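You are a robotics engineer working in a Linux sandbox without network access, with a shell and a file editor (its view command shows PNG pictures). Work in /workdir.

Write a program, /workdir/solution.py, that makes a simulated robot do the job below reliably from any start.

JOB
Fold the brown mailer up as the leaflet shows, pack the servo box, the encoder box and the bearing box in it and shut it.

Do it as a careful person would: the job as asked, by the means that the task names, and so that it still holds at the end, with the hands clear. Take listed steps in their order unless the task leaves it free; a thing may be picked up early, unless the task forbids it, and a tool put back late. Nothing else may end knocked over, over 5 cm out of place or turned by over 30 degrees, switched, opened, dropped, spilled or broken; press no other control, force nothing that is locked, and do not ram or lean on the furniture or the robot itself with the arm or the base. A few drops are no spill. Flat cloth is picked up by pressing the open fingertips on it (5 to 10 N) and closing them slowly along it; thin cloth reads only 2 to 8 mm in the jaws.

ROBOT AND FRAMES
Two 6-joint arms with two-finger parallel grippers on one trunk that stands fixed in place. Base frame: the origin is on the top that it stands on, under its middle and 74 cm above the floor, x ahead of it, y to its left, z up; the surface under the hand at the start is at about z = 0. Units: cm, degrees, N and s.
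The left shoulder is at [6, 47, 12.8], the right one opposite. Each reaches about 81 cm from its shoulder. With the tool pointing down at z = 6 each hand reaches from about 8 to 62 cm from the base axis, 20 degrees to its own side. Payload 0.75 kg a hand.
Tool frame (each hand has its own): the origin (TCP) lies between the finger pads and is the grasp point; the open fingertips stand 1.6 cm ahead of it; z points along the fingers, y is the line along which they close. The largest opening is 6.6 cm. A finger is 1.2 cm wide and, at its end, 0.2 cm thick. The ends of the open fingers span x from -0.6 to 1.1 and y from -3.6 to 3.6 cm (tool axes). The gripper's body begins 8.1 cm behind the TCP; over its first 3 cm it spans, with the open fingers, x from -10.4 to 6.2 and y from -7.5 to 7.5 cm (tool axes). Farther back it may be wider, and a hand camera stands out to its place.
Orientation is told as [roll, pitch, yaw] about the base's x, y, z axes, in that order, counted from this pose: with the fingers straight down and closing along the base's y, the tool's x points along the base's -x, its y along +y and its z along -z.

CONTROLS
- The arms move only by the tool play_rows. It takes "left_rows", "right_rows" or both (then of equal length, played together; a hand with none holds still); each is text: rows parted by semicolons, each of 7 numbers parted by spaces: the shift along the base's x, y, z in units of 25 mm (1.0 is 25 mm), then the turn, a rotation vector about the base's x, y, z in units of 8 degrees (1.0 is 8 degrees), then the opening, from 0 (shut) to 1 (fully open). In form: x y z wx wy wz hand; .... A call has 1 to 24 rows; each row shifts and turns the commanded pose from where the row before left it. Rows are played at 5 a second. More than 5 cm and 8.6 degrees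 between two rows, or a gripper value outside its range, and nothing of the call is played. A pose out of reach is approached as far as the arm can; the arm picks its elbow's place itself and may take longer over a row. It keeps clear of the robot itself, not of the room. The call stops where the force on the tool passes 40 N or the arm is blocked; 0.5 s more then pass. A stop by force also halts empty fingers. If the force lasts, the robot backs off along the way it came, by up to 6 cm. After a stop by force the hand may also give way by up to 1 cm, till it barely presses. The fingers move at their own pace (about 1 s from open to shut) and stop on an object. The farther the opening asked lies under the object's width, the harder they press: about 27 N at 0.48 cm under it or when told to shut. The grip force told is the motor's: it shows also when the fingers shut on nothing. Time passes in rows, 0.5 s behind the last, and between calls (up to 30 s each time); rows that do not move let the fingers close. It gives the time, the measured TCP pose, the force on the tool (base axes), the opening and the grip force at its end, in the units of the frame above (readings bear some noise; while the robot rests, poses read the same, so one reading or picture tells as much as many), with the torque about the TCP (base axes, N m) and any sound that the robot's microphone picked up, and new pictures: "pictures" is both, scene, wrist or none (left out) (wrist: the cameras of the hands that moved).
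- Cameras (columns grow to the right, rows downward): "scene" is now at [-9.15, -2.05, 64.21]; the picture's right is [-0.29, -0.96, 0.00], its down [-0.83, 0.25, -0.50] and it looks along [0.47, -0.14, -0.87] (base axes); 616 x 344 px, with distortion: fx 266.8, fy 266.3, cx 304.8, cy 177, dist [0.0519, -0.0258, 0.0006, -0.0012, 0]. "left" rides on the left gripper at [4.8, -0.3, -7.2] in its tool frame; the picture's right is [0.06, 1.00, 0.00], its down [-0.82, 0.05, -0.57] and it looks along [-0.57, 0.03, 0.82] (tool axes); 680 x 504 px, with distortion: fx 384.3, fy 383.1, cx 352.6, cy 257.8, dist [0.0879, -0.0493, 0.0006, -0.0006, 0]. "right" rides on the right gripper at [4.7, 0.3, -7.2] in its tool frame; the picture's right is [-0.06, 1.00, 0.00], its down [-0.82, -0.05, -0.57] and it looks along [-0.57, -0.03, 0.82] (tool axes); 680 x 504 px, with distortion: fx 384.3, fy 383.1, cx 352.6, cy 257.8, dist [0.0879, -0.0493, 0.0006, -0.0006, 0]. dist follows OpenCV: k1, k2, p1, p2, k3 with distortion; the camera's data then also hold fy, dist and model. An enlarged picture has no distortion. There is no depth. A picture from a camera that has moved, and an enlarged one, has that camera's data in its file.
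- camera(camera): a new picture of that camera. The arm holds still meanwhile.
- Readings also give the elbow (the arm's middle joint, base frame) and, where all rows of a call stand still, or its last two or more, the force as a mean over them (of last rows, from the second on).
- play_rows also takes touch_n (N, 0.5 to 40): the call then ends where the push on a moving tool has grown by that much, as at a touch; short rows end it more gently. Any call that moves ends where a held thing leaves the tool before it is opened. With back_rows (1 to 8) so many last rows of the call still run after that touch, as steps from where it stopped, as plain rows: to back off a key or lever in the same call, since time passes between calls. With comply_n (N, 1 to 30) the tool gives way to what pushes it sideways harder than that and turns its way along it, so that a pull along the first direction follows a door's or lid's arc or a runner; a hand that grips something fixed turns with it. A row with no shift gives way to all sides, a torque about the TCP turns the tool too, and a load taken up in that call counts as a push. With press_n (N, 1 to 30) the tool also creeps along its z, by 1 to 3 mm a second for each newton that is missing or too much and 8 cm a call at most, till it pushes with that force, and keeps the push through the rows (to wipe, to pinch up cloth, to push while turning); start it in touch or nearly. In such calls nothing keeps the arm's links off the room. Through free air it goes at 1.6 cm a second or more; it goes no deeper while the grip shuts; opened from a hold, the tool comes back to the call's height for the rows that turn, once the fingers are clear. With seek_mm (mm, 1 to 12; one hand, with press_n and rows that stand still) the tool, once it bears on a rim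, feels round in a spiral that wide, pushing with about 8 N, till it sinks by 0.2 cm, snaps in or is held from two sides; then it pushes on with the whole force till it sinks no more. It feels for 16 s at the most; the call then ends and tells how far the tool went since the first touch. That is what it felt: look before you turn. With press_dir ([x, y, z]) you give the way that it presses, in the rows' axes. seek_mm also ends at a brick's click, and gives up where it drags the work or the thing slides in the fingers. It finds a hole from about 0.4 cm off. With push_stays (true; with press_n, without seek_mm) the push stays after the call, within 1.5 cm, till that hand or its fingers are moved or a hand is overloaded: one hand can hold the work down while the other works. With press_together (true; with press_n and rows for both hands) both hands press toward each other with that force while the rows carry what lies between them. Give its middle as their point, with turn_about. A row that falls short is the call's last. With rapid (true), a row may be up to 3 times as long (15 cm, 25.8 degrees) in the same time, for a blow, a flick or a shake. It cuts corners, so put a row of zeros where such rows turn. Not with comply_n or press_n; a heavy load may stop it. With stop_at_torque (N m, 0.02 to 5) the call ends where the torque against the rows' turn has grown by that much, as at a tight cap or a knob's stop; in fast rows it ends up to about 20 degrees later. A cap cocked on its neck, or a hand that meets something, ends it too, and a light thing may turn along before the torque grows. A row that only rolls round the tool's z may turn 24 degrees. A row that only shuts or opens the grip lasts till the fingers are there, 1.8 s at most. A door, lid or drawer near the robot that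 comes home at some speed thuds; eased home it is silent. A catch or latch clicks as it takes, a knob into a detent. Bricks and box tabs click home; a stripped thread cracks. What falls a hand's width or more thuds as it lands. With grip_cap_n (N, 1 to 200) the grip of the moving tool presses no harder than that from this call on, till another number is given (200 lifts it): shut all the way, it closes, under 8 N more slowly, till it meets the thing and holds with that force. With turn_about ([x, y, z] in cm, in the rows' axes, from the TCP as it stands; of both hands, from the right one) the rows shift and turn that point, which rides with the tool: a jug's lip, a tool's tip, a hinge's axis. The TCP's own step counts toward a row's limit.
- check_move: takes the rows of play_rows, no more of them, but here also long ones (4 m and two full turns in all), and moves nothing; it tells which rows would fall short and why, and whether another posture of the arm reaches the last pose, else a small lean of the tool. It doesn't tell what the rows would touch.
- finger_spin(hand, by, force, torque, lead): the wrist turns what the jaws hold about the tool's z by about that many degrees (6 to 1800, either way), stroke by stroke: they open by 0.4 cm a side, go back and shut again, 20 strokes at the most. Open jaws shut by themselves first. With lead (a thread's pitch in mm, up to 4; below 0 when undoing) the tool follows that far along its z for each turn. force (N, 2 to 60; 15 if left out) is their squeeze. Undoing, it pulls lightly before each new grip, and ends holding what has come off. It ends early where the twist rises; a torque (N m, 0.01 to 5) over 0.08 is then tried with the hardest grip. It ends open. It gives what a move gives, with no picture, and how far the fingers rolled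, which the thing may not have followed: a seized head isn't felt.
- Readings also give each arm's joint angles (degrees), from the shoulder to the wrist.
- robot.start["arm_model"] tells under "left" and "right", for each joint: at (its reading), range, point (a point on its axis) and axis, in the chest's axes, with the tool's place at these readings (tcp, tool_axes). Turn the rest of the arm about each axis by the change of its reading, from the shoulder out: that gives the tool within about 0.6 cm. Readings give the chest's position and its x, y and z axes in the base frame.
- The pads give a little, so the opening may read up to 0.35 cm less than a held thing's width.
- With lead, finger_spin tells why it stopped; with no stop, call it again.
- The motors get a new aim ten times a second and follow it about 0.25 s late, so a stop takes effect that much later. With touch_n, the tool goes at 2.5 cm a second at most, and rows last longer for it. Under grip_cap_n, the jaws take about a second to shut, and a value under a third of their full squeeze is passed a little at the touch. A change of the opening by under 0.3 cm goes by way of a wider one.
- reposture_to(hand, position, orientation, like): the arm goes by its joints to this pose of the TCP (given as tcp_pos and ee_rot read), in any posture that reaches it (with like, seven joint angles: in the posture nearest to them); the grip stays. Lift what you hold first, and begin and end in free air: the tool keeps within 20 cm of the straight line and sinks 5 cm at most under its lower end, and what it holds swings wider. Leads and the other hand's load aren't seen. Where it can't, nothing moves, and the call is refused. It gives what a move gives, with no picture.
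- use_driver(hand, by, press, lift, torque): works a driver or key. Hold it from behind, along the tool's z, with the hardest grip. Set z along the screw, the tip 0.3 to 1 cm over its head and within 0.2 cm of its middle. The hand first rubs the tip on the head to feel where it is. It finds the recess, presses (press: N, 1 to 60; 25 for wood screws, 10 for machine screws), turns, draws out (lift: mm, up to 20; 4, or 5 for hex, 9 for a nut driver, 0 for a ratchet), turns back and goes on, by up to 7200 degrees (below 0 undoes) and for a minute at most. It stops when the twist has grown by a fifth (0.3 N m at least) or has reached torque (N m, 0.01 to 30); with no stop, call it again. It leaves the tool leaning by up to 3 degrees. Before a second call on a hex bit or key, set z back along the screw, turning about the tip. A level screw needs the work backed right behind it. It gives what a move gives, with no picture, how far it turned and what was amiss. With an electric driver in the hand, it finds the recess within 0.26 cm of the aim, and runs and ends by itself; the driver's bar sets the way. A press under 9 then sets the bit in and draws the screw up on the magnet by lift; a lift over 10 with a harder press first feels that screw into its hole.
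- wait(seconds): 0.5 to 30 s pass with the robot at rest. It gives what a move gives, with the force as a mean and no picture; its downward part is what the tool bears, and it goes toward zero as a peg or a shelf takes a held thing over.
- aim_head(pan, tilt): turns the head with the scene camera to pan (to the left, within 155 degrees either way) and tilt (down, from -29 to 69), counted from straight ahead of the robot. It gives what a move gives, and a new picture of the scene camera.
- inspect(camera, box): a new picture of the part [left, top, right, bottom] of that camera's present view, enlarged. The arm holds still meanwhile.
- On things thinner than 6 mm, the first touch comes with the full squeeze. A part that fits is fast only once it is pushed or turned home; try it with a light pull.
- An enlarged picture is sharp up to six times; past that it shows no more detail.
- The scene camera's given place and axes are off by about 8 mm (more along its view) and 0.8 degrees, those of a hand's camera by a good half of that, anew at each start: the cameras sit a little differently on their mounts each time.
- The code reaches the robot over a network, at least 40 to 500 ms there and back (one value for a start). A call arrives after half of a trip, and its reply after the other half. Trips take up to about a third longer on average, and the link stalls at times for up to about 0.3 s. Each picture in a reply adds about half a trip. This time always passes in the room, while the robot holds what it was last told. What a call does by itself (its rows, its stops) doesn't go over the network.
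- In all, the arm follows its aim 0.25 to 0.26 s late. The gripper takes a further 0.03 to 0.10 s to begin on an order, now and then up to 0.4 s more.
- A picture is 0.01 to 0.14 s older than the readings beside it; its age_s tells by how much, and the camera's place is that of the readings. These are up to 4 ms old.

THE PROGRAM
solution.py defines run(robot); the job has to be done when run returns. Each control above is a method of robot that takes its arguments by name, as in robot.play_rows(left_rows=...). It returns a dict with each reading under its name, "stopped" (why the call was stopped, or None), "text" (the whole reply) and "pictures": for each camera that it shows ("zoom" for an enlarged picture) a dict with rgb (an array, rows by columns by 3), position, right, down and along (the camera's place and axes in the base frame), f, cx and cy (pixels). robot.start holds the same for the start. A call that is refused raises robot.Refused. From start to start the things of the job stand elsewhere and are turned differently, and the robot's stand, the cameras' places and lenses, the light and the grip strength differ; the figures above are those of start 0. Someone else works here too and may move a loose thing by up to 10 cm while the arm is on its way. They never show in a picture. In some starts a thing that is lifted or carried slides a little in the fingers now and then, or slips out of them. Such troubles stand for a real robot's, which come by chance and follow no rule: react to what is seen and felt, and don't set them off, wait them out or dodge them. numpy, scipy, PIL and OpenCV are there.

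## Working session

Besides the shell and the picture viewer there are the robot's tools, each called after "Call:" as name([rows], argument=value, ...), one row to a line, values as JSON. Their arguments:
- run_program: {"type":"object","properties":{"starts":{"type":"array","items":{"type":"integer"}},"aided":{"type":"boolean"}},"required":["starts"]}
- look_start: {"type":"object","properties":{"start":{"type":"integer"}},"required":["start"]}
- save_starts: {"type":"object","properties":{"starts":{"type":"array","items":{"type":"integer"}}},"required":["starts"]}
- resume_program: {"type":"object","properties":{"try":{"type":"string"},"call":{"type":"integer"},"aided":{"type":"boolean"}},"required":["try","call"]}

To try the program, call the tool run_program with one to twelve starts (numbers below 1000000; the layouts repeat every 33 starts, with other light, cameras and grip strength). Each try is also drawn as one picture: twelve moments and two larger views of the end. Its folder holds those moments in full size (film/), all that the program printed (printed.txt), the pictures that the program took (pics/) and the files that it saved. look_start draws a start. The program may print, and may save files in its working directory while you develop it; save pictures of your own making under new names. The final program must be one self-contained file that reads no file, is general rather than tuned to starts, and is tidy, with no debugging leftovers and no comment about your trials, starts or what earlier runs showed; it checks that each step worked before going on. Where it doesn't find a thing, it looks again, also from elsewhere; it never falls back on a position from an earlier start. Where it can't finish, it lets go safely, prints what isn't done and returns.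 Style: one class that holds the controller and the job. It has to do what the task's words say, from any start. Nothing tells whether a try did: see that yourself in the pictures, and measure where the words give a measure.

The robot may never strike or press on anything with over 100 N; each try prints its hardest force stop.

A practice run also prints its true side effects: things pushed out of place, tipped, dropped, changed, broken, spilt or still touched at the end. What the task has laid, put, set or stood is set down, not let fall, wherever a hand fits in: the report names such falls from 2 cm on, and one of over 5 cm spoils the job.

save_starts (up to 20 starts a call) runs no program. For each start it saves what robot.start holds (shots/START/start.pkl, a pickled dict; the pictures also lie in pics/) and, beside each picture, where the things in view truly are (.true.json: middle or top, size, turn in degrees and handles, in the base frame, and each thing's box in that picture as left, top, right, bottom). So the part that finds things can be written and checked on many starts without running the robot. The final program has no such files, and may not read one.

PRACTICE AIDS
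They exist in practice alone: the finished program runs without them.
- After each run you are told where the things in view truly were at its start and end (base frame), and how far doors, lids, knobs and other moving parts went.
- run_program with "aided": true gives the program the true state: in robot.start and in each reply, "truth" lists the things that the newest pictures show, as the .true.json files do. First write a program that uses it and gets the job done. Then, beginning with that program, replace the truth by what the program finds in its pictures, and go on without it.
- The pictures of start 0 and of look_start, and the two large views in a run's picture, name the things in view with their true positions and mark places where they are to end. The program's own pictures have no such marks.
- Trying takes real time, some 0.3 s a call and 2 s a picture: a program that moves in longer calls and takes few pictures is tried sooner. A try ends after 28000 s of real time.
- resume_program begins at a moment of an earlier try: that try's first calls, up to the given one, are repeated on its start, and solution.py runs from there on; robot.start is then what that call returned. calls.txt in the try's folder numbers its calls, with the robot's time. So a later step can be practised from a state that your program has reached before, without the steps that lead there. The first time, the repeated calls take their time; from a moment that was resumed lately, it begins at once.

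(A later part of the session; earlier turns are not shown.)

```bash
cd /workdir; cat src/20_motion.py
```

```text
class MailerJob:
    """The controller of both arms and the job that it does with them."""

    def __init__(self, robot):
        self.robot = robot
        self.reply = robot.start
        self.arms = {hand: self.describe_arm(hand) for hand in HANDS}
        self.mounts = {camera: np.zeros(6) for camera in (*HANDS, "scene")}
        self.state = dict.fromkeys([*PANELS, "x", "y", "yaw"], 0.0)
        self.edge = FAR_EDGE
        self.clicks = 0
        self.packed, self.missed = set(), set()
        self.cameras = {hand: self.view(hand, robot.start["pictures"][hand]) for hand in HANDS}
        self.overview = None

    # ---------------------------------------------------------------- readings

    def describe_arm(self, hand):
        """An arm's geometry, and what the controller keeps track of for it.

        Its joints read q, are meant to be at goal, and are told to go to aim; offsets are their readings' errors.
        """
        start = self.robot.start
        model, chest = start["arm_model"][hand], np.array(start["chest position"])
        axes = np.array(model["axis"])[JOINTS]
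        arm = SimpleNamespace(
            at=np.array(model["at"])[JOINTS], limits=np.array(model["range"])[JOINTS],
            points=np.array(model["point"])[JOINTS] + chest, axes=axes / np.linalg.norm(axes, axis=1)[:, None],
            tcp=np.array(model["tcp"]) + chest, tool=Rotation.from_matrix(np.array(model["tool_axes"]).T).as_matrix(),
            offsets=np.zeros(6), opening=start[hand + "_opening"], trust=0.0, loaded=False, pressing=False, pin=None)
        arm.q = arm.at.copy()
        arm.aim = arm.q - SAG_PER_NM * weight_torque(arm, arm.q)
        arm.asked = min(arm.opening, FULL_OPENING)
        arm.goal = arm.q.copy()
        return arm

    def call(self, name, **args):
        """Calls a control and takes in the readings that come back. Any stop ends the holding hand's push."""
        try:
            reply = getattr(self.robot, name)(**args)
        except self.robot.Refused as refusal:
            raise RuntimeError(f"{name} was refused: {refusal}") from refusal
        self.clicks += str(reply.get("heard")).count("click")
        if "left_tcp_pos" not in reply:
            return reply
        self.reply, trouble = reply, reply["stopped"]
        for hand, arm in self.arms.items():
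            q = np.array(reply[hand + "_joint angles"])[JOINTS]
            exact, _ = inverse(arm, np.array(reply[hand + "_tcp_pos"]), read_axes(reply[hand + "_ee_rot"]), q)
            arm.q = exact if np.abs(exact - q).max() < 0.5 else q
            arm.opening = reply[hand + "_opening"]
            if reply["stopped"]:
                self.rest(hand)
                arm.pin = None
            elif arm.pin and hand + "_still pressing with" not in reply:
                arm.pin, trouble = None, f"the {hand} hand has lost its hold on the mailer"
        if trouble and not (name == "play_rows" and "left the tool" in trouble):
            raise RuntimeError(trouble)
        return reply

    def pose(self, hand):
        """Where the middle of the fingertips truly is, and the tool's axes."""
        arm = self.arms[hand]
        tcp, tool = forward(arm, arm.q + arm.offsets)[:2]
        return tcp + TIP * tool[:, 2], tool

    def goal(self, hand):
        """The fingertips' pose that the last move was meant to end in."""
        arm = self.arms[hand]
        tcp, tool = forward(arm, arm.goal + arm.offsets)[:2]
        return tcp + TIP * tool[:, 2], tool

    # ---------------------------------------------------------------- motion

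    def line(self, hand, poses, step=2.5):
        """Joint path, with openings, along straight lines through poses.

        A pose is a place for the fingertips, or a tuple (place, axes, opening). What it leaves out stays as it is.
        """
        arm = self.arms[hand]
        (tip, tool), opening, q = self.goal(hand), arm.asked, arm.goal + arm.offsets
        path = []
        for pose in poses:
            to_tip, to_tool, to_opening = ((pose if isinstance(pose, tuple) else (pose,)) + STAY)[:3]
            to_tip = tip if to_tip is None else np.asarray(to_tip, float)
            to_tool = tool if to_tool is None else to_tool
            opening = opening if to_opening is None else to_opening
            swing = to_rotvec(to_tool @ tool.T)
            count = int(np.ceil(max(np.linalg.norm(to_tip - tip) / step, np.linalg.norm(swing) / 5, 1e-9)))
            for share in np.arange(1, count + 1) / count:
                axes = from_rotvec(swing * share) @ tool
                q, error = inverse(arm, tip + (to_tip - tip) * share - TIP * axes[:, 2], axes, q)
                if error > 0.3 or np.any(np.abs(q - arm.offsets - arm.limits.mean(1)) > np.ptp(arm.limits, axis=1) / 2):
                    raise RuntimeError(f"the {hand} hand cannot reach {np.round(to_tip, 1)}")
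                path.append((q - arm.offsets, opening))
            tip, tool = to_tip, to_tool
        return path

    def posture(self, hand, tip, tool, bend=1):
        """Joint angles that bring the fingertips to a pose, with the wrist bent down (1) or up (-1)."""
        arm = self.arms[hand]
        for roll in (0, 90, -90):
            q, error = inverse(arm, tip - TIP * tool[:, 2], tool, vec(*arm.at[:3], roll, arm.at[4], 0))
            if sin(q[4]) * bend < 0:
                q[3:] = q[3] + 180, -q[4], q[5] + 180
            q = (q - arm.offsets + 180) % 360 - 180
            if error < 0.05 and np.all((arm.limits[:, 0] < q) & (q < arm.limits[:, 1])):
                return q
        raise RuntimeError(f"the {hand} hand cannot reach {np.round(tip, 1)}")

    def swing(self, hand, corners, opening):
        """Joint path on which all joints turn evenly from one set of angles to the next."""
        arm, path = self.arms[hand], []
        for start, end in zip(corners, corners[1:]):
            poses = [forward(arm, q)[:2] for q in np.linspace(start, end, 11)]
            pace = max(max(np.linalg.norm(b[0] - a[0]) / 3.5, np.linalg.norm(to_rotvec(b[1] @ a[1].T)) / 6.5)
                       for a, b in zip(poses, poses[1:]))
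            count = int(np.ceil(max(10 * pace, np.abs(end - start).max() / 9, 1)))
            path += [(q, opening) for q in np.linspace(start, end, count + 1)[1:]]
        return path

    def room(self, hand, opening):
        """A function that tells how far an arm at given joint angles is from everything else."""
        arm, other = self.arms[hand], self.arms[OTHER[hand]]
        rots, shifts = stacked_poses(self.state)
        lows, highs = (np.array([np.r_[pick(panel.outline, axis=0), 0] for panel in PANELS.values()])[:, None]
                       for pick in (np.min, np.max))
        others, other_radii = arm_spheres(other, other.q, other.opening)

        def clearance(q):
            centres, radii = arm_spheres(arm, q, opening)
            local = (centres - shifts[:, None]) @ rots
            card = np.linalg.norm(local - np.clip(local, lows, highs), axis=2).min(0) - CARD / 2
            table = np.hypot(np.maximum(centres[:, 0] - self.edge, 0), np.maximum(centres[:, 2] - 1, 0))
            mast = np.hypot(centres[:, 0], centres[:, 1]) - MAST
            base = np.linalg.norm(centres - arm.points[1] * vec(1, 1, 0), axis=1) - BASE
            hands = (cdist(centres, others) - other_radii).min(1)
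            overhang = centres[len(HAND), 0] + 1 - self.edge if arm.loaded else -np.inf
            return min((np.min([card, table, mast, base, hands], axis=0) - radii).min(), -overhang)
        return clearance

    def route(self, hand, end, opening):
        """Corners of a short way by the joints to the given angles that keeps clear of everything."""
        arm = self.arms[hand]
        start, clearance = arm.goal, self.room(hand, max(opening, arm.opening))
        ends = [(q, clearance(q)) for q in (start, end)]

        def length(corners):
            return np.linalg.norm(np.diff(corners, axis=0) * REACH_PER_DEGREE, axis=1).sum()

        def is_clear(a, b):
            count = int(length([a, b]) / 1.2) + 2
            for share in (0.5 + 0.618 * np.arange(count)) % 1:
                q = a + (b - a) * share
                needed = min([1.6] + [gap - 0.15 + 0.1 * length([q, at]) for at, gap in ends])
                if clearance(q) < needed or q[4] * np.sign(end[4]) < min(12, abs(start[4]), abs(end[4])):
                    return False
            return True

        random = np.random.default_rng(0)
        low, high = arm.limits[:, 0] + 3, np.minimum(arm.limits[:, 1] - 3, FOLDED)
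        ways = [[start, end]]
        for spread in np.linspace(4, 30, 500):
            detour = spread * (random.normal(size=6) * vec(0.8, 0.6, 0.9, 0.6, 0.6, 0.6) - vec(0, 0.5, 0, 0, 0, 0))
            shares = random.choice([[0, 1], [0, 0], [1, 1], [0.5, 0.5], [0.2, 0.8]])
            vias = [np.clip(start + (end - start) * share + detour, low, high) for share in set(shares)]
            ways.append([start, *sorted(vias, key=lambda q: length([start, q])), end])
        for corners in sorted(ways, key=length):
            if all(is_clear(a, b) for a, b in zip(corners, corners[1:])):
                return corners
        raise RuntimeError(f"the {hand} hand finds no free way")

    def rows(self, arm, path, sliding):
        """Rows that make the arm follow a joint path, with its sag made up for, and its lag unless it is sliding."""
        tcp, tool = forward(arm, arm.aim)[:2]
        last, rows = arm.q, []
        torque = weight_torque(arm, last)
        side = np.clip((arm.aim + SAG_PER_NM * torque - last) / (DEAD_BAND + DEAD_BAND_PER_NM * abs(torque)), -1, 1)
        lead = arm.aim + SAG_PER_NM * weight_torque(arm, arm.goal) - arm.goal
        for q, opening in path:
            torque = weight_torque(arm, q)
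            side = np.clip(side + (q - last) / 0.06, -1, 1)
            aim = q + (lead if sliding else side * (DEAD_BAND + DEAD_BAND_PER_NM * abs(torque))) - SAG_PER_NM * torque
            to_tcp, to_tool = forward(arm, aim)[:2]
            shift, swing = to_tcp - tcp, to_rotvec(to_tool @ tool.T)
            excess = max(1, np.linalg.norm(shift) / 4.9, np.linalg.norm(swing) / 8.5)
            shift, swing = shift / excess, swing / excess
            tcp, tool, last = tcp + shift, from_rotvec(swing) @ tool, q
            rows.append(" ".join(f"{v:.4f}" for v in (*shift / 2.5, *swing / 8, opening / FULL_OPENING)))
        arm.aim = inverse(arm, tcp, tool, aim)[0]
        arm.goal, arm.asked = path[-1]
        return ";".join(rows)

    def play(self, paths, free=False, sliding=False, **options):
        """Plays joint paths, one for each hand named, and goes on where card has only slid off a finger.

        In free air, what an arm misses corrects its aim.
        """
        length = max(len(path) for path in paths.values())
        paths = {hand: path + path[-1:] * (length - len(path)) for hand, path in paths.items()}
        first = 0
        while first < length:
            before = {hand: self.arms[hand].q for hand in paths}
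            rows = {hand + "_rows": self.rows(self.arms[hand], path[first:first + 24], sliding)
                    for hand, path in paths.items()}
            reply = self.call("play_rows", **rows, **options)
            if reply["stopped"]:
                for hand in paths:
                    if self.arms[hand].loaded:
                        self.arms[hand].loaded = False
                        raise RuntimeError("the box has slipped from the fingers")
                first += max(int(re.search(r"row (\d+)", reply["stopped"])[1]) - 1, 1)
                continue
            first += 24
            for hand in paths:
                arm, fell_short = self.arms[hand], any(key.startswith(hand + " hand out of reach") for key in reply)
                if fell_short and np.linalg.norm(self.pose(hand)[0] - self.goal(hand)[0]) > 2.5:
                    self.rest(hand)
                    raise RuntimeError(f"the {hand} hand falls short of its way")
                if free or fell_short:
                    moved = np.abs(arm.q - before[hand]) > 0.3
                    arm.aim += np.where(moved, (arm.q - arm.goal) * (1 - 0.7 * arm.trust), 0)
                    arm.trust = max(arm.trust, float(moved[:3].all()))

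    def rest(self, hand):
        """Takes the place where an arm has come to rest as its goal."""
        arm = self.arms[hand]
        arm.aim = arm.q - SAG_PER_NM * weight_torque(arm, arm.q)
        arm.goal, arm.trust = arm.q.copy(), 0.0

    def go(self, hand, tip, tool, opening=None, bend=1):
        """Moves through free air to a pose. The wrist bends over to its other side far from everything."""
        arm = self.arms[hand]
        end = self.posture(hand, np.asarray(tip, float), tool, bend)
        opening = arm.asked if opening is None else opening
        if end[4] * arm.q[4] < 0:
            before, after = (vec(25, -10, 115, 0, 35 * side, 0) for side in (-bend, bend))
            self.play({hand: self.swing(hand, self.route(hand, before, opening), opening)}, free=True)
            tcp, axes = forward(arm, after)[:2]
            angles = Rotation.from_matrix(axes @ np.diag([-1.0, 1, -1])).as_euler("xyz", degrees=True)
            self.call("reposture_to", hand=hand, position=tcp.tolist(), orientation=angles.tolist(),
                      like=np.insert(after, 2, 0).tolist())
            arm.aim, arm.goal, arm.trust = after, arm.q.copy(), 0.0
        self.play({hand: self.swing(hand, self.route(hand, end, opening), opening)}, free=True)

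    def move(self, hand, *poses, step=2.5, free=False, **options):
        """Moves a hand along straight lines through poses, by a step at most in each row."""
        self.play({hand: self.line(hand, poses, step)}, free, **options)

    def ease(self, hand, tip, tool, opening):
        """How comfortable a pose is for an arm: above zero it is within reach, off its limits and clear."""
        arm = self.arms[hand]
        try:
            q = self.posture(hand, tip, tool)
        except RuntimeError:
            return -np.inf
        stretch = np.linalg.norm(forward(arm, q)[2][4] - arm.points[1])
        spare = np.minimum(q - arm.limits[:, 0], np.minimum(arm.limits[:, 1], FOLDED + 4) - q).min()
        return min((56 - stretch) / 2, (q[4] - 15) / 5, spare / 5, self.room(hand, opening)(q) + 1.5)

    def back_out(self, hand, distance=9.0):
        """Takes the push off a hand and draws it back along its fingers, or else straight up."""
        arm = self.arms[hand]
        if arm.pressing:
            arm.pressing, arm.pin = False, None
            self.move(hand, *[STAY] * 6, press_n=1, press_dir=DOWN)
            self.rest(hand)
            self.move(hand, self.pose(hand)[0] + 1.5 * Z, step=0.5, free=True)
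        tip, tool = self.goal(hand)
        try:
            path = self.line(hand, [tip - distance * tool[:, 2]], 1.5)
        except RuntimeError:
            path = self.line(hand, [tip + distance / 2 * Z], 1.5)
        self.play({hand: path}, free=True)

    def stand_by(self, hand):
        """Takes a hand to its own side of the table, out of the other's way and the camera's."""
        if self.arms[hand].pressing:
            self.back_out(hand)
        tip = vec(28, 42 * SIDES[hand], 21)
        if np.linalg.norm(self.pose(hand)[0] - tip) > 3:
            self.go(hand, tip, leaning(Z, X))
```

```bash
cd /workdir; cat src/30_sight.py
```

```text
    # ---------------------------------------------------------------- seeing

    def look(self, camera, box=None):
        """Takes a picture, of a part of the camera's view if a box is given."""
        if box is None:
            return self.view(camera, self.call("camera", camera=camera)["pictures"][camera])
        return self.view(camera, self.call("inspect", camera=camera, box=box)["pictures"]["zoom"])

    def view(self, camera, picture):
        """A picture made ready for measuring, with the camera's place on its mount and the arms that it shows."""
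        rgb, focal = picture["rgb"], picture["f"]
        lens = np.array([[focal, 0, picture["cx"]], [0, picture.get("fy", focal), picture["cy"]], [0, 0, 1]])
        if picture.get("dist") is not None:
            rgb = cv2.undistort(rgb, lens, vec(*picture["dist"]))
        eye, axes = vec(*picture["position"]), np.column_stack([picture[key] for key in ("right", "down", "along")])
        joints = {hand: (arm.q, arm.opening) for hand, arm in self.arms.items()}
        view = SimpleNamespace(camera=camera, lens=lens, size=vec(*rgb.shape[1::-1]), rgb=rgb, maps=card_maps(rgb),
                               eye=eye, axes=axes, joints=joints)
        if camera in HANDS:
            tcp, tool = forward(self.arms[camera], self.arms[camera].q)[:2]
            view.eye, view.axes = (eye - tcp) @ tool, tool.T @ axes
        return view

    def camera_pose(self, view):
        """Where the camera truly was, and its axes."""
        mount = self.mounts[view.camera]
        eye, axes = view.eye + view.axes @ mount[:3], view.axes @ from_rotvec(mount[3:])
        if view.camera not in HANDS:
            return eye, axes
        arm = self.arms[view.camera]
        tcp, tool = forward(arm, view.joints[view.camera][0] + arm.offsets)[:2]
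        return tcp + tool @ eye, tool @ axes

    def project(self, view, points):
        """The pixels at which points show in a view."""
        eye, axes = self.camera_pose(view)
        seen = (points - eye) @ axes @ view.lens.T
        return seen[..., :2] / np.maximum(seen[..., 2:], 1e-3)

    def in_sight(self, view, points):
        """Which points lie in a picture and not behind the robot."""
        eye, pixels = self.camera_pose(view)[0], self.project(view, points)
        seen = np.all((pixels > 8) & (pixels < view.size - 8), axis=1)
        for hand, (q, opening) in view.joints.items():
            centres, radii = arm_spheres(self.arms[hand], q, opening)
            seen &= ~behind(eye, points, centres, radii + (0.3 if hand == view.camera else 0.7))
        return seen & ~behind(eye, points, np.linspace(vec(0, 0, 0), vec(-9, 0, 30), 12), np.linspace(5, 3, 12))

    def match(self, view, state, reach):
        """Finds the visible rims of the mailer in a picture, up to so many pixels from where a state puts them."""
        rots, shifts = stacked_poses(state)
        eye = self.camera_pose(view)[0]
        normals, outs = rots[RIM_PANEL, :, 2], turned(rots[RIM_PANEL], RIM_OUT)
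        places = turned(rots[RIM_PANEL], RIM_PLACE) + shifts[RIM_PANEL]
        aside = np.cross(np.cross(normals, outs), places - eye)
        aside *= (np.sign(dot(aside, outs)) / (np.linalg.norm(aside, axis=1) + 1e-9))[:, None]
        depth = np.linalg.norm(places - eye, axis=1)
        share, beyond = first_hit(eye, places + 0.55 * aside, rots, shifts)
        outline = np.isinf(share)
        seen = (first_hit(eye, places + 0.1 * aside, rots, shifts)[0] > 1 - 0.5 / depth) & self.in_sight(view, places)
        seen &= outline | (np.abs(dot(normals, rots[beyond, :, 2])) < 0.9)
        if seen.sum() < 10:
            return None
        face = (outline * np.sign(dot(normals, aside)) * CARD / 2)[seen, None]
        panels, local, outline = RIM_PANEL[seen], RIM_PLACE[seen] + face * Z, outline[seen]
        places = places[seen] + face * normals[seen]
        pixels = self.project(view, places)
        across = (self.project(view, places + 0.05 * np.cross(normals, outs)[seen]) - pixels) @ [[0, 1], [-1, 0]]
        across *= (np.sign(dot(across, self.project(view, places + 0.05 * aside[seen]) - pixels))
                   / (np.linalg.norm(across, axis=1) + 1e-9))[:, None]
        offsets = np.arange(-reach - 2, reach + 2.1, 0.5)
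        lines = pixels[:, None] + offsets[:, None] * across[:, None]
        brown, light = (sample(view.maps[name], lines) for name in ("brown", "light"))
        jumps = np.where(outline[:, None], (brown[:, :-8] - brown[:, 8:]) / 0.2,
                         np.abs(light[:, :-8] - light[:, 8:]) / 0.15 * (np.minimum(brown[:, :-8], brown[:, 8:]) > 0.3))
        best = (jumps * (1 - 0.3 * np.abs(offsets[4:-4]) / reach)).argmax(1)
        miss, found = offsets[best + 4], jumps[np.arange(len(best)), best] > 1
        lines = pixels[:, None] + (miss[:, None] + np.arange(-3.5, 3.6, 0.5))[..., None] * across[:, None]
        fall = np.maximum(-np.diff(sample(view.maps["warmth"], lines)), 0.01) ** 2
        miss = miss + outline * (fall @ np.arange(-3.25, 3.3, 0.5)) / fall.sum(1)
        close = found & (np.abs(miss) < 1.5 + 0.12 * view.lens[0, 0] / depth[seen])
        spacing = 0.45 * view.lens[0, 0] / depth[seen]
        share = 1 / np.maximum(1.5 - cdist(pixels, pixels) / spacing[:, None], 0).sum(1) * 2.5
        return SimpleNamespace(view=view, panels=panels[found], local=local[found], across=across[found],
                               pixels=(pixels + miss[:, None] * across)[found],
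                               weight=(share * np.where(outline, 1, 0.4))[found],
                               score=share @ np.where(outline, 2.0 * close - 1, 0.7 * close - 0.25),
                               support=share @ (close & outline) / max(share @ outline, 1))

    def fit(self, views, state, unknowns, reaches=(28, 20, 12, 6, 4)):
        """Adjusts unknowns, each (holder, key, expected value, spread), till the mailer's rims match the views."""
        def misses():
            rots, shifts = stacked_poses(state)
            return np.concatenate([dot(self.project(m.view, turned(rots[m.panels], m.local) + shifts[m.panels])
                                       - m.pixels, m.across) for m in matches])

        for reach in reaches:
            matches = [m for m in (self.match(view, state, reach) for view in views) if m]
            if not matches:
                return -np.inf, 0.0
            miss, weight, slopes = misses(), np.concatenate([m.weight for m in matches]) / 9, []
            for holder, key, _, spread in unknowns:
                holder[key] += 0.01 * spread
                slopes.append((misses() - miss) / 0.01)
                holder[key] -= 0.01 * spread
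            slopes, step = np.array(slopes), np.zeros(len(unknowns))
            strain = vec(*((holder[key] - expected) / spread for holder, key, expected, spread in unknowns))
            for scale in reach * vec(0.6, 0.4, 0.3, 0.25, 0.25):
                weighted = slopes * weight / (1 + ((miss + step @ slopes) / scale) ** 2)
                step = np.linalg.solve(weighted @ slopes.T + np.eye(len(step)), -weighted @ miss - strain)
            for (holder, key, _, spread), change in zip(unknowns, step):
                holder[key] += change * spread
        return sum(m.score for m in matches), np.mean([m.support for m in matches])

    def misfit(self, view, state):
        """How many points of a grid over a picture are brown where a state has no card, or the other way round."""
        eye, axes = self.camera_pose(view)
        pixels = np.stack(np.meshgrid(*(np.arange(10, size - 10, 11) for size in view.size)), axis=-1)
        rays = np.c_[pixels.reshape(-1, 2), np.ones(pixels.size // 2)] @ np.linalg.inv(view.lens).T @ axes.T
        points = eye + rays * (eye[2] / np.maximum(-rays[:, 2:], 0.1))
        card = np.isfinite(first_hit(eye, points, *stacked_poses(state))[0])
        return np.sum((card != (sample(view.maps["brown"], pixels).ravel() > 0.27)) & self.in_sight(view, points))

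    def best_state(self, views, guesses, spreads):
        """Of several guesses at the mailer's state, each fitted to the views, the best, and how well it fits."""
        fits = []
        for guess in guesses:
            state = {**self.state, **guess}
            unknowns = [(state, key, state[key], spread) for key, spread in spreads.items()]
            score, support = self.fit(views, state, unknowns)
            fits.append((score - sum(self.misfit(view, state) for view in views), support, state))
        _, support, state = max(fits, key=lambda fit: fit[0])
        return state, support

    def plan_view(self, view, name, middle, yaw, height, half, cell):
        """A colour map as it would look from straight above: rows along a frame's y, columns along its x."""
        y, x = np.meshgrid(*(np.arange(-round(size / cell), round(size / cell) + 1) * cell for size in half[::-1]),
                           indexing="ij")
        points = np.stack([x, y, 0 * x], axis=-1) @ turn(Z, yaw).T + vec(*middle[:2], height)
        pixels = self.project(view, points)
        return sample(view.maps[name], pixels), points, np.all((pixels > 0) & (pixels < view.size), axis=2)

    def spot_blank(self, view):
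        """Finds the flat blank in a view of the table."""
        brown, points, seen = self.plan_view(view, "brown", (15, 0), 0, CARD, (32, 60), 0.5)
        card = cv2.morphologyEx(((brown > 0.3) & seen).astype(np.uint8), cv2.MORPH_OPEN, np.ones((7, 7)))
        count, labels, stats, _ = cv2.connectedComponentsWithStats(card)
        if count < 2:
            return self.state, 0.0
        x, y, _ = points[labels == 1 + stats[1:, cv2.CC_STAT_AREA].argmax()].mean(0)
        guesses = [dict(x=x + 4 * cos(yaw), y=y + 4 * sin(yaw), yaw=yaw) for yaw in range(-180, 180, 15)]
        return self.best_state([view], guesses, dict(x=10, y=10, yaw=30))

    def spot_edge(self, view):
        """How far ahead the table's front edge lies, or None if a view does not show it."""
        light, points, seen = self.plan_view(view, "light", (40, 0), 0, 0, (16, 52), 0.1)
        brown = self.plan_view(view, "brown", (40, 0), 0, 0, (16, 52), 0.1)[0]
        values = np.exp(light)
        rise = (values[:, 8:] - values[:, :-8]) * (seen & (brown < 0.2))[:, :-8]
        rise *= (light[:, 8:] - light[:, :-8] > 0.25) & (brown[:, 8:] < 0.2)
        best = rise.argmax(1)
        marks = points[np.arange(len(best)), best + 4][rise.max(1) > 0]
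        if len(marks) < 150:
            return None
        ahead = marks[(cdist(marks[:, :1], marks[:, :1]) < 0.4).sum(1).argmax(), 0]
        near = np.abs(marks[:, 0] - ahead) < 0.6
        return np.median(marks[near, 0]) if near.sum() > 150 else None

    def match_top(self, view, box, near):
        """The place and turn near a point at which a view looks most like a small box's top."""
        templates = label_template(box.length, box.width, 0.12)

        def placed(yaw):
            light, points, _ = self.plan_view(view, "light", near, yaw, near[2], (7.5, 5.5), 0.12)
            tint = np.clip(self.plan_view(view, box.colour, near, yaw, near[2], (7.5, 5.5), 0.12)[0], 0, 0.4)
            likeness = sum(cv2.matchTemplate(image, template, cv2.TM_CCOEFF_NORMED) / 2
                           for image, template in zip((light, tint), templates))
            cell = np.add(np.unravel_index(likeness.argmax(), likeness.shape), np.array(templates[0].shape) // 2)
            return SimpleNamespace(place=points[tuple(cell)] * vec(1, 1, 0), yaw=yaw, likeness=likeness.max())

        rough = max(map(placed, range(0, 360, 10)), key=lambda match: match.likeness)
        return max(map(placed, rough.yaw + np.arange(-7, 8)), key=lambda match: match.likeness)

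    def spot_box(self, view, name, middle, half, floor=0.0, least=0.55):
        """The place and turn of a small box that lies within a half length and width of a point, or None."""
        box, matches = BOXES[name], []
        view.maps[box.colour] = colour_map(view.rgb, box.colour)
        tint, points, seen = self.plan_view(view, box.colour, middle, 0, floor + box.height, half, 0.25)
        tint = cv2.blur(np.clip(tint, 0, 0.5) * seen, (9, 9))
        while tint.max() > 0.09 and len(matches) < 3:
            peak = points[np.unravel_index(tint.argmax(), tint.shape)]
            matches.append(self.match_top(view, box, peak))
            tint[np.linalg.norm(points - peak, axis=2) < 5] = 0
        return max((match for match in matches if match.likeness > least), key=lambda m: m.likeness, default=None)

    def camera_unknowns(self, camera):
        """What is not known of a camera's place: the errors of its mount and of the joints that carry it."""
        if camera == "scene":
            return [(self.mounts[camera], i, 0.0, spread) for i, spread in enumerate((0.8, 0.8, 1.2, 0.8, 0.8, 0.8))]
        return ([(self.mounts[camera], i, 0.0, spread) for i, spread in enumerate((0.3, 0.3, 0.4, 0.5, 0.5, 0.5))]
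                + [(self.arms[camera].offsets, i, 0.0, spread) for i, spread in enumerate((1, 1, 1, 2.5, 2.5, 2.5))])

    def fit_hand(self, views):
        """Fits a hand's errors to its pictures of the flat blank, from several guesses at its newest picture's aim."""
        hand = views[-1].camera
        mount, offsets = self.mounts[hand], self.arms[hand].offsets
        before, fits = (mount.copy(), offsets.copy()), []
        for tilt, pan in [(0, 0)] if len(views) > 2 else [(a, b) for a in (0, -6, 6) for b in (0, -6, 6)]:
            mount[:], offsets[:] = before[0] + vec(0, 0, 0, tilt, pan, 0), before[1]
            fits.append((*self.fit(views, self.state, self.camera_unknowns(hand), (40, 30, 20, 12, 8)),
                         mount.copy(), offsets.copy()))
        _, _, mount[:], offsets[:] = max(fits, key=lambda fit: fit[0])

    def look_at(self, points):
        """Takes a picture of the part of the scene camera's view that holds given points."""
        pixels = self.project(self.overview, points)
        middle = (pixels.min(0) + pixels.max(0)) / 2
        half = np.minimum(np.maximum(np.ptp(pixels, axis=0) / 2 + 22, (130, 73)), self.overview.size / 2)
        middle = np.clip(middle, half, self.overview.size - half)
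        return self.look("scene", [int(value) for value in (*(middle - half), *(middle + half))])

    def rim(self):
        """Points along the rims of the mailer as it stands now."""
        rots, shifts = stacked_poses(self.state)
        return turned(rots[RIM_PANEL], RIM_PLACE) + shifts[RIM_PANEL]

    def viewpoint(self, hand, target, direction, distance, roll):
        """The pose that puts a hand's camera at a distance from a target, which then shows above the fingertips."""
        tool = leaning(direction, turn(direction, roll) @ -Z) @ turn(Y, 20)
        return target + distance * direction + tool @ (TIP * Z - self.cameras[hand].eye), tool

    def peer(self, hand, target, directions, distance):
        """Takes a picture of a target with a hand's camera, from the easiest of several directions."""
        poses = [self.viewpoint(hand, target, unit(direction), distance, roll)
                 for direction in directions for roll in range(-150, 181, 30)]
        here = self.goal(hand)[1]
        self.go(hand, *max(poses, key=lambda pose: min(self.ease(hand, *pose, FULL_OPENING), 4)
                           - np.linalg.norm(to_rotvec(pose[1] @ here.T)) / 200), FULL_OPENING)
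        return self.look(hand)

    def locate(self, angles=None, others=(), hand=None, target=None):
        """Measures where the mailer stands, and the angles named, each given with its expected value and spread.

        Other guesses may be given beside the expected one; after a surprise they are tried on top of it as well.
        With a hand, that one's camera looks at a target too.
        """
        angles = angles or {}
        self.state.update({name: expected for name, (expected, _) in angles.items()})
        sagging = "lid" if self.state["left inner"] > 60 else "back"
        spreads = {"x": 4, "y": 4, "yaw": 12, sagging: 3, **{name: spread for name, (_, spread) in angles.items()}}
        views = []
        if hand:
            ways = [self.way(x, SIDES[hand] * y, z) for x, y, z in ((0.5, 0.6, 0.8), (0.3, 0.7, 0.8), (0.6, 0.45, 0.7))]
            views.append(self.peer(hand, target, ways, 26))
        views.append(self.look_at(self.rim()))
        guesses = [{}, *others]
        state, support = self.best_state(views, guesses, spreads)
        if any(abs(state[name] - expected) > 2 * spread for name, (expected, spread) in angles.items()):
            state, support = self.best_state(views, [{**state, **guess} for guess in guesses], spreads)
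        if support < 0.8:
            state, support = self.search(views + [self.look("scene")], guesses, spreads)
        if support < 0.5:
            raise RuntimeError("the mailer is not seen as it should be")
        self.state = state

    def has_moved(self, within, angles=None):
        """Looks whether the mailer has left the place where it was last seen."""
        place = [self.state[key] for key in ("x", "y", "yaw")]
        self.locate(angles)
        return not self.stands_at(*place, within)

    def stands_at(self, x, y, yaw, within):
        """Whether the mailer is near a place. Its distance from the table's edge counts most."""
        miss = vec(self.state["x"] - x, (self.state["y"] - y) / 2, (self.state["yaw"] - yaw) / 4)
        return np.abs(miss).max() < within

    def search(self, views, guesses, spreads):
        """Looks for the mailer all round the place where it was."""
        moves = [dict(x=self.state["x"] + x, y=self.state["y"] + y, yaw=self.state["yaw"] + yaw)
                 for x in (0, -6, 6) for y in (0, -6, 6) for yaw in (0, -20, 20)]
        state, _ = self.best_state(views[-1:], [{**guess, **move} for guess in guesses for move in moves], spreads)
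        place = {key: state[key] for key in ("x", "y", "yaw")}
        return self.best_state(views, [state] + [{**guess, **place} for guess in guesses], spreads)

    def find_blank(self):
        """Turns the head to the table and finds the flat blank on it."""
        for errors in (*self.mounts.values(), *(arm.offsets for arm in self.arms.values())):
            errors[:] = 0
        self.overview = self.view("scene", self.call("aim_head", pan=0, tilt=69)["pictures"]["scene"])
        for _ in range(3):
            self.state, _ = self.spot_blank(self.overview)
            place = [(self.state, key, self.state[key], 5) for key in ("x", "y", "yaw")]
            support = self.fit([self.overview], self.state, place + self.camera_unknowns("scene"), (8, 4, 4))[1]
            for hand in HANDS:
                self.stand_by(hand)
            if support > 0.6:
                return
            self.overview = self.look("scene")
        raise RuntimeError("the flat mailer is not found")

    def calibration_poses(self, hand, count):
        """Easy poses with the wrist at very different angles, from which a hand's camera sees much of the blank."""
        random, rim, poses, joints = np.random.default_rng(1), self.rim(), [], []
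        for _ in range(2000):
            target = self.at(random.uniform(-8, 10), SIDES[hand] * random.uniform(-6, 16), 0)
            bearing, tilt = random.uniform(0, 360), random.uniform(5, 50)
            direction = vec(sin(tilt) * cos(bearing), sin(tilt) * sin(bearing), cos(tilt))
            tip, tool = self.viewpoint(hand, target, direction, random.uniform(22, 30), random.uniform(0, 360))
            if tip[2] > 10 and self.ease(hand, tip, tool, FULL_OPENING) > 1.5:
                q = self.posture(hand, tip, tool)
                view = SimpleNamespace(**{**vars(self.cameras[hand]), "joints": {hand: (q, FULL_OPENING)}})
                if self.room(hand, FULL_OPENING)(q) > 5 and self.in_sight(view, rim).sum() > 330:
                    poses.append((tip, tool))
                    joints.append(q * vec(2, 2, 1.5, 1, 1.5, 0.6))
            if len(poses) == 6 * count:
                break
        if len(poses) < count:
            raise RuntimeError(f"the {hand} hand gets no good view of the blank")
        chosen = [int(np.argmax([tip[2] for tip, _ in poses]))]
        while len(chosen) < count:
            chosen.append(cdist(joints, np.array(joints)[chosen]).min(1).argmax())
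        return [poses[i] for i in chosen[:1] + sorted(chosen[1:], key=lambda i: joints[i][3])]

    def calibrate(self):
        """Finds the errors of both arms' joints and of all cameras' mounts from pictures of the flat blank."""
        views = [self.look_at(self.rim())]
        for hand in HANDS:
            own = []
            for pose in self.calibration_poses(hand, 9):
                self.go(hand, *pose, FULL_OPENING)
                own.append(self.look(hand))
                self.fit_hand(own)
            self.stand_by(hand)
            views += own
        views.append(self.look_at(self.rim()))
        unknowns = [(self.state, key, self.state[key], 5) for key in ("x", "y", "yaw")]
        unknowns += [unknown for camera in self.mounts for unknown in self.camera_unknowns(camera)]
        self.fit(views, self.state, unknowns, (12, 8, 5, 4, 4))
        supports = [getattr(self.match(view, self.state, 4), "support", 0) for view in views]
        self.edge = self.spot_edge(views[-1]) or self.spot_edge(self.look("scene")) or self.edge
        if np.percentile(supports, 15) < 0.7:
            raise RuntimeError("the cameras do not agree on where the blank lies")
        if self.edge == FAR_EDGE:
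            raise RuntimeError("the table's edge is not seen")
```

```bash
cd /workdir; cat src/00_head.py src/10_model.py src/15_vision.py; cat tools/lib.py
```

```text
"""Folds a roll-end mailer from its flat blank, packs three small boxes in it and shuts it.

Flat card offers the fingers no edge to get under, so each panel is first brought over the table's
front edge. Creases spring back, so each is folded well past square and held, while the other hand
pins the mailer down. The mailer is followed in the pictures with a model of its hinged panels.

Units are cm and degrees. The mailer's own frame has its origin in the middle of the floor,
x toward the front wall (the one with the notch) and z up.
"""
import re
from types import SimpleNamespace

import cv2
import numpy as np
from scipy.optimize import least_squares
from scipy.spatial.distance import cdist
from scipy.spatial.transform import Rotation

HANDS = ("left", "right")
OTHER = {"left": "right", "right": "left"}
JOINTS = [0, 1, 3, 4, 5, 6]
FULL_OPENING = 6.6
TIP = 1.6
X, Y, Z = np.eye(3)
DOWN = [0, 0, -1]
STAY = (None, None, None)
MAST, BASE = 4.0, 15.2
FAR_EDGE = 45.0
REACH_PER_DEGREE = np.array([0.8, 0.8, 0.7, 0.3, 0.4, 0.2])
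FOLDED = np.array([180, 180, 160, 180, 180, 180])

# How far each joint trails its aim: dead band, its growth with the weight's torque, and sag.
DEAD_BAND = np.array([0.2, 0.42, 0.45, 0.32, 0.3, 0.32])
DEAD_BAND_PER_NM = np.array([0, 0.12, 0, 0, 0, 0])
SAG_PER_NM = np.array([0, 0.22, 0.08, 0.66, 0.3, 0])


def vec(*values):
    return np.array(values, float)


def unit(v):
    v = np.asarray(v, float)
    return v / np.linalg.norm(v)


def cos(degrees):
    return np.cos(np.radians(degrees))


def sin(degrees):
    return np.sin(np.radians(degrees))


def between(value, *rows):
    """Interpolates the other columns of a table by its first."""
    table = np.array(rows, float)
    return [np.interp(value, table[:, 0], column) for column in table.T[1:]]


def steps(start, end, size):
    """Even steps of about a given size that lead from a start, which is left out, to an end."""
    return np.linspace(start, end, max(int(round(abs(end - start) / size)), 1) + 1)[1:]


def eased(count):
    """Shares of a way, in so many steps, that begin and end gently."""
    return (1 - cos(steps(0, 180, 180 / count))) / 2


def skew(v):
    return np.array([[0, -v[2], v[1]], [v[2], 0, -v[0]], [-v[1], v[0], 0]])


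def turn(axis, degrees):
    """Rotation matrix about a unit axis."""
    k = skew(axis)
    return np.eye(3) + sin(degrees) * k + (1 - cos(degrees)) * k @ k


def from_rotvec(degrees):
    return Rotation.from_rotvec(degrees, degrees=True).as_matrix()


def to_rotvec(matrix):
    return Rotation.from_matrix(matrix).as_rotvec(degrees=True)


def tool_axes(along, closing):
    """Tool orientation with the fingers along one direction and closing along another."""
    z = unit(along)
    y = unit(closing - z * np.dot(closing, z))
    return np.column_stack([np.cross(y, z), y, z])


def read_axes(roll_pitch_yaw):
    return Rotation.from_euler("xyz", roll_pitch_yaw, degrees=True).as_matrix() @ np.diag([-1.0, 1, -1])


def forward(arm, q):
    """TCP, tool axes, joint points and joint axes of an arm at the joint angles q."""
    rot, shift = np.eye(3), np.zeros(3)
    points, axes = np.empty((6, 3)), np.empty((6, 3))
    for i in range(6):
        points[i], axes[i] = rot @ arm.points[i] + shift, rot @ arm.axes[i]
        rot = rot @ turn(arm.axes[i], q[i] - arm.at[i])
        shift = points[i] - rot @ arm.points[i]
    return rot @ arm.tcp + shift, rot @ arm.tool, points, axes


def inverse(arm, tcp, tool, q):
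    """Joint angles near q that bring the TCP to a pose, and what is left of the error."""
    q = np.array(q, float)
    for _ in range(40):
        place, rot, points, axes = forward(arm, q)
        error = np.r_[tcp - place, 20 * np.radians(to_rotvec(tool @ rot.T))]
        if np.linalg.norm(error) < 2e-3:
            break
        jac = np.vstack([np.cross(axes, place - points).T, 20 * axes.T])
        step = np.degrees(jac.T @ np.linalg.solve(jac @ jac.T + 0.01 * np.eye(6), error))
        q += step / max(1, np.abs(step).max() / 20)
    return q, np.linalg.norm(error)


def weight_torque(arm, q):
    """Torque (N m) of the arm's own weight about each joint."""
    tcp, tool, points, axes = forward(arm, q)
    torque = np.zeros(6)
    for centre, mass, count in ((points[2], 0.8, 2), (points[4], 0.6, 3), (tcp - 12 * tool[:, 2], 0.7, 6)):
        lever = centre - points[:count]
        torque[:count] += 0.0981 * mass * (lever[:, 0] * axes[:count, 1] - lever[:, 1] * axes[:count, 0])
    return torque
CARD = 0.3
WALL_X, EAR_Y, SIDE_Y, TOP_Y, INNER_Y, END_Y = 6.65, 10.5, 10.82, 18.15, 18.81, 25.9
FRONT_X, LID_X, TUCK_X, WING_Y = 13.9, -14.0, -26.85, 9.67
SIDES = {"left": 1, "right": -1}
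WALLS = ("back", "front")
BOXES = {"servo box": SimpleNamespace(colour="blue", length=6.2, width=4.4, height=1.7, slot=-5.2, lean=-7),
         "encoder box": SimpleNamespace(colour="green", length=7.0, width=4.0, height=1.6, slot=0.3, lean=-5),
         "bearing box": SimpleNamespace(colour="red", length=5.6, width=3.4, height=1.6, slot=5.5, lean=7)}


def blank_panels():
    """The panels of the flat blank: parent, a point of the crease, the way out from it, and outline."""
    def mirrored(half):
        return half + [(x, -y) for x, y in half[::-1]]

    def across(half):
        return half + [(-x, y) for x, y in half[::-1]]

    notch = [(FRONT_X - 1.05 * cos(a), 1.05 * sin(a)) for a in (15, 50, 90)]
    panels = {
        "floor": (None, (0, 0), (1, 0), mirrored([(WALL_X, SIDE_Y), (-WALL_X, SIDE_Y)])),
        "front": ("floor", (WALL_X, 0), (1, 0), mirrored(notch + [(FRONT_X, EAR_Y), (WALL_X, EAR_Y)])),
        "back": ("floor", (-WALL_X, 0), (-1, 0), mirrored([(-WALL_X, EAR_Y), (LID_X, EAR_Y)])),
        "lid": ("back", (LID_X, 0), (-1, 0), mirrored([(LID_X, WING_Y), (TUCK_X, WING_Y)])),
        "tuck": ("lid", (TUCK_X, 0), (-1, 0),
                 mirrored([(TUCK_X, 9.25), (-31.6, 9.25), (-32.6, 8.98), (-33.33, 8.25), (-33.6, 7.25)]))}
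    ear = [(13.72, EAR_Y), (13.55, 14.25), (12.15, 16.75), (7.35, 16.75), (6.95, 16.35), (6.95, EAR_Y)]
    wing = [(-14.2, WING_Y), (-14.4, 11.2), (-15.3, 12.6), (-17.0, 14.2), (-19.9, 16.1), (-24.2, 16.1), (-26.3, WING_Y)]
    tabs = [(6.35, INNER_Y), (6.1, END_Y), (4.75, END_Y), (4.6, 26.15), (2.4, 26.15), (2.25, END_Y)]
    for side, sign in SIDES.items():
        for name, parent, crease, outline in (
                ("front ear", "front", EAR_Y, ear), ("back ear", "back", EAR_Y, [(-x, y) for x, y in ear]),
                ("wing", "lid", WING_Y, wing), ("outer", "floor", SIDE_Y, across([(6.8, SIDE_Y), (6.8, TOP_Y)])),
                ("top", f"{side} outer", TOP_Y, across([(6.35, TOP_Y), (6.35, INNER_Y)])),
                ("inner", f"{side} top", INNER_Y, across(tabs))):
            panels[f"{side} {name}"] = (parent, (0, sign * crease), (0, sign), [(x, sign * y) for x, y in outline])
    return {name: SimpleNamespace(parent=parent, crease=vec(*crease, 0), axis=np.cross(vec(*way, 0), Z),
                                  outline=np.array(outline, float))
            for name, (parent, crease, way, outline) in panels.items()}


PANELS = blank_panels()


def panel_pose(state, name):
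    """Rotation and shift that take a panel's middle plane from the flat blank to where it is.

    A state holds the floor's place under "x", "y" and "yaw", and each crease's angle under its panel's name.
    """
    return panel_poses(state)[name]


def panel_poses(state):
    poses = {"floor": (turn(Z, state["yaw"]), vec(state["x"], state["y"], CARD / 2))}
    for name, panel in PANELS.items():
        if panel.parent:
            rot, shift = poses[panel.parent]
            folded = rot @ turn(panel.axis, state[name])
            poses[name] = folded, shift + (rot - folded) @ panel.crease
    return poses


def stacked_poses(state):
    return tuple(np.array(part) for part in zip(*panel_poses(state).values()))


def on_panel(state, name, x, y, inside=0.0):
    """Base-frame place of a point of the flat blank, a given distance to the inside of its panel."""
    rot, shift = panel_pose(state, name)
    return shift + rot @ vec(x, y, inside)


def leaning(shaft, housing):
    """Tool axes with the wrist in one direction from the fingertips and the bulky housing toward another."""
    return tool_axes(-unit(shaft), np.cross(shaft, housing))


def hand_spheres():
    """Spheres that cover a hand: place in tool axes from the fingertips, radius, and share of the opening."""
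    spheres = [(4.7, 0, -10.2, 1.5, 0), (-9.5, 0, -12.6, 2.3, 0), (-9.7, 0, -14.8, 2.4, 0), (-6, 0, -14, 2.2, 0)]
    spheres += [(-0.5, 0, -back, 3.6, 0) for back in (14, 17.5, 21.5)]
    for x in (-1, 1):
        spheres += [(1.3 * x, y, -11, 1.6, 0) for y in np.linspace(-6.3, 6.3, 6)]
        spheres += [(x * (0.4 + 0.12 * back), y * (0.1 + 0.2 * back), -back, 0.2 + 0.12 * back, y / 2)
                    for y in (-1, 1) for back in (0.2, 1.2, 2.4, 3.8, 5.4, 7.2, 9)]
    return np.array(spheres)


HAND = hand_spheres()
LOAD = np.array([(x, y, -0.3, 1.4, 0) for x in (0, -2.4, 2.4) for y in (-1.1, 1.1)])


def arm_spheres(arm, q, opening):
    """Centres and radii of spheres that cover an arm from its fingertips up to its elbow."""
    tcp, tool, points, _ = forward(arm, q + arm.offsets)
    spheres = np.vstack([HAND, LOAD]) if arm.loaded else HAND
    centres = tcp + (spheres[:, :3] + np.outer(spheres[:, 4], opening * Y) + TIP * Z) @ tool.T
    return np.vstack([centres, np.linspace(points[4], points[2], 7)[1:]]), np.r_[spheres[:, 3], [3.5] * 6]


def blank_layout():
    """A map of the flat blank, in cells of 1 mm, that tells which panel lies where."""
    cells = np.full((800, 800), -1, np.int16)
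    for number, panel in enumerate(PANELS.values()):
        cv2.fillPoly(cells, [np.round(10 * panel.outline + 400).astype(np.int32)], number)
    return cells


def rim_samples():
    """Points along the rims of all panels: the panel's number, the place, and the way out of the panel."""
    samples = []
    for number, panel in enumerate(PANELS.values()):
        winding = np.sign(cv2.contourArea(panel.outline.astype(np.float32), oriented=True))
        for a, b in zip(panel.outline, np.roll(panel.outline, -1, axis=0)):
            count = int(np.linalg.norm(b - a) / 0.45)
            for share in (np.arange(count) + 1) / (count + 1):
                samples.append((number, *(a + share * (b - a)), 0, *(winding * np.cross(unit([*(b - a), 0]), Z))))
    samples = np.array(samples)
    return samples[:, 0].astype(int), samples[:, 1:4], samples[:, 4:]


LAYOUT = blank_layout()
RIM_PANEL, RIM_PLACE, RIM_OUT = rim_samples()


def dot(a, b):
    return (a * b).sum(-1)


def turned(rots, vectors):
    return np.einsum("nij,nj->ni", rots, vectors)


def first_hit(eye, targets, rots, shifts):
    """For rays from the eye through targets: the share of the way at which they meet card, and which panel."""
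    origins = np.einsum("pij,pi->pj", rots, eye - shifts)[:, None]
    rays = (targets - eye) @ rots
    share = -origins[..., 2] / np.where(np.abs(rays[..., 2]) < 1e-9, 1e-9, rays[..., 2])
    cells = np.clip(10 * (origins + share[..., None] * rays) + 400.5, 0, 799).astype(int)
    met = (LAYOUT[cells[..., 1], cells[..., 0]] == np.arange(len(rots))[:, None]) & (share > 0)
    share = np.where(met, share, np.inf)
    return share.min(0), share.argmin(0)


def behind(eye, targets, centres, radii):
    """Which targets are hidden from the eye by spheres."""
    centres = centres - eye
    outside = np.linalg.norm(centres, axis=1) > radii + 1.5
    centres, radii = centres[outside], radii[outside]
    lengths = np.linalg.norm(targets - eye, axis=1)[:, None]
    along = (targets - eye) @ centres.T / lengths
    nearest = np.clip(along, 0, lengths)
    return (dot(centres, centres) - 2 * along * nearest + nearest ** 2 < radii ** 2).any(1)


def sample(image, pixels):
    pixels = pixels.astype(np.float32)
    return cv2.remap(image, pixels[..., 0], pixels[..., 1], cv2.INTER_LINEAR, borderMode=cv2.BORDER_REPLICATE)


def log_colours(rgb):
    """A picture's brightness, and its red, green and blue free of the colour cast, all on a log scale."""
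    logs = np.log(cv2.GaussianBlur(rgb.astype(np.float32), (0, 0), 0.7) + 10)
    light = logs.mean(2)
    tints = logs - light[..., None]
    greys = tints[(np.abs(tints).max(2) < 0.2) & (light > 3.6)]
    return light, *np.moveaxis(logs - (np.median(greys, axis=0) if len(greys) > 3000 else 0), 2, 0)


def card_maps(rgb):
    """The maps in which the mailer's rims are sought."""
    light, red, green, blue = log_colours(rgb)
    return {"light": light, "warmth": np.exp(red) - np.exp(blue),
            "brown": np.clip(red - blue - 0.7 * np.abs(red + blue - 2 * green), -0.1, 0.55)}


def colour_map(rgb, colour):
    """How strongly each pixel shows the colour of a small box."""
    _, red, green, blue = log_colours(rgb)
    return {"red": red - green - np.abs(green - blue), "green": green - np.maximum(red, blue),
            "blue": blue - (red + green) / 2 - np.maximum(red - green, 0)}[colour]


def label_template(length, width, cell):
    """Brightness and colour of a small box's top with a margin round it: a coloured band beside a white one."""
    y, x = np.meshgrid(*(np.arange(-round(size / 2 / cell) - 5, round(size / 2 / cell) + 6) * cell
                         for size in (width, length)), indexing="ij")
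    top = np.clip((length / 2 - np.abs(x)) / cell + 0.5, 0, 1) * np.clip((width / 2 - np.abs(y)) / cell + 0.5, 0, 1)
    band = top * np.clip((y + 0.06 * width) / cell + 0.5, 0, 1)
    return (top - 0.5 * band).astype(np.float32), band.astype(np.float32)
import sys,glob,pickle,json,time,numpy as np,cv2
sys.path.insert(0,'/workdir/tools')
from vis import grid,load
exec(''.join(open(f).read() for f in sorted(glob.glob('/workdir/src/*.py'))))
np.set_printoptions(precision=2,suppress=True,linewidth=200)
def true_state(truth,state):
    state=dict(state)
    for t in truth:
        if t['name']=='brown mailer': state.update(x=t['centre'][0],y=t['centre'][1],yaw=t['yaw']-90)
        elif 'now' in t:
            n=t['name'][13:].replace('lid wing','wing').replace('wall top','top').replace(' wall','').replace('tuck flap','tuck')
            state[n.replace('left','R').replace('right','left').replace('R','right')]=t['now']
    return state
def draw(J,view,rgb,state,reach=4):
    m=J.match(view,state,reach); im=np.ascontiguousarray(rgb.copy()); rots,shifts=stacked_poses(state)
    P=turned(rots[RIM_PANEL],RIM_PLACE)+shifts[RIM_PANEL]
    for u in J.project(view,P)[::2]:
        if abs(u).max()<3000: cv2.circle(im,(int(u[0]+.5),int(u[1]+.5)),0,(90,90,255),-1)
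    if m:
        for u,w in zip(m.pixels,m.weight): cv2.circle(im,(int(u[0]+.5),int(u[1]+.5)),1,(0,255,0) if w>.6 else (255,255,0),-1)
    return im
def job(n=1,edge=39.1,**state):
    d=pickle.load(open(f'/workdir/shots/{n}/start.pkl','rb')); J=MailerJob(SimpleNamespace(start=d)); J.edge=edge; J.state.update(state)
    for h in HANDS: a=J.arms[h]; a.q=a.goal=J.posture(h,vec(28,42*SIDES[h],21),leaning(Z,X))
    return J
def judge(J,hand,poses,bend=1,skip=3.5,states=None):
    """worst: limit margin, |q4|, reach, fold, card clearance (beyond skip from the tip), table, mast, other hand, biggest joint step per cm"""
    arm,other=J.arms[hand],J.arms[OTHER[hand]]; C,R=arm_spheres(other,other.q,other.opening); out=[]; q=None
    lows,highs=(np.array([np.r_[pick(p.outline,axis=0),0] for p in PANELS.values()])[:,None] for pick in (np.min,np.max))
    for i,(tip,tool,op) in enumerate(poses):
        if q is None:
            try: q=J.posture(hand,tip,tool,bend)
            except RuntimeError: return None
        q0=q; q,e=inverse(arm,tip-TIP*tool[:,2],tool,q)
        if e>.3: return None
        rots,shifts=stacked_poses({**J.state,**(states[i] if states else {})}); c,r=arm_spheres(arm,q,op); far=((c-tip)@tool[:,2]<-skip)|(np.linalg.norm(c-tip,axis=1)>12)
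        loc=(c-shifts[:,None])@rots; card=np.linalg.norm(loc-np.clip(loc,lows,highs),axis=2).min(0)-.15-r
        tab=np.hypot(np.maximum(c[:,0]-J.edge,0),np.maximum(c[:,2],0))-r
        out.append((np.minimum(q-arm.limits[:,0],arm.limits[:,1]-q).min(),abs(q[4]),-np.linalg.norm(forward(arm,q)[2][4]-arm.points[1]),-q[2],card[far].min(),tab[far].min(),(np.hypot(c[:,0],c[:,1])-r).min(),(cdist(c,C)-R-r[:,None]).min(),-np.abs(q-q0).max()))
    o=np.array(out).min(0); return dict(zip('lim q4 reach fold card table mast hand step'.split(),np.round(o*[1,1,-1,-1,1,1,1,1,-1],1)))
def merit(j): return -99 if j is None else min(j['lim']/8,(j['q4']-12)/5,(57-j['reach'])/2,(166-j['fold'])/4,j['card']*1.5,j['table']*1.5,(j['mast']-3)/1.5,j['hand']/1.5)
def fmt(j): return 'None' if j is None else ' '.join('%s=%g'%kv for kv in j.items())
class Run:
    def __init__(s,run):
        s.dir=sorted(glob.glob(f'/workdir/runs/{run}*' if run[-1]!='/' else f'/workdir/runs/{run[:-1]}'))[0]; s.log=pickle.load(open(s.dir+'/log.pkl','rb')); s.snaps=pickle.load(open(s.dir+'/snaps.pkl','rb'))
    def at(s,n): return next(e for e in s.log if e['n']==n)
    def next_state(s,n): return next((e for e in s.log if e['n']>n and not e['pictures']),s.log[-1])['state']
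    def job(s,n):
        J=MailerJob.__new__(MailerJob); k=min([k for k in s.snaps if k>=n] or [max(s.snaps)]); import copy; J.__dict__.update(copy.deepcopy(s.snaps[k])); e=s.at(n); J.state=dict(e['state'])
        for h,(q,g,op,off) in e['arms'].items(): a=J.arms[h]; a.q,a.goal,a.opening=q,g,op
        return J
    def view(s,J,e):
        (k,p),=e['pictures'].items(); p=dict(p,rgb=cv2.imdecode(p['rgb'],1)[...,::-1].copy()); v=J.view(e['args'].get('camera','scene'),p)
        return v,(p['rgb'] if p.get('dist') is None else cv2.undistort(p['rgb'],v.lens,vec(*p['dist'])))
```

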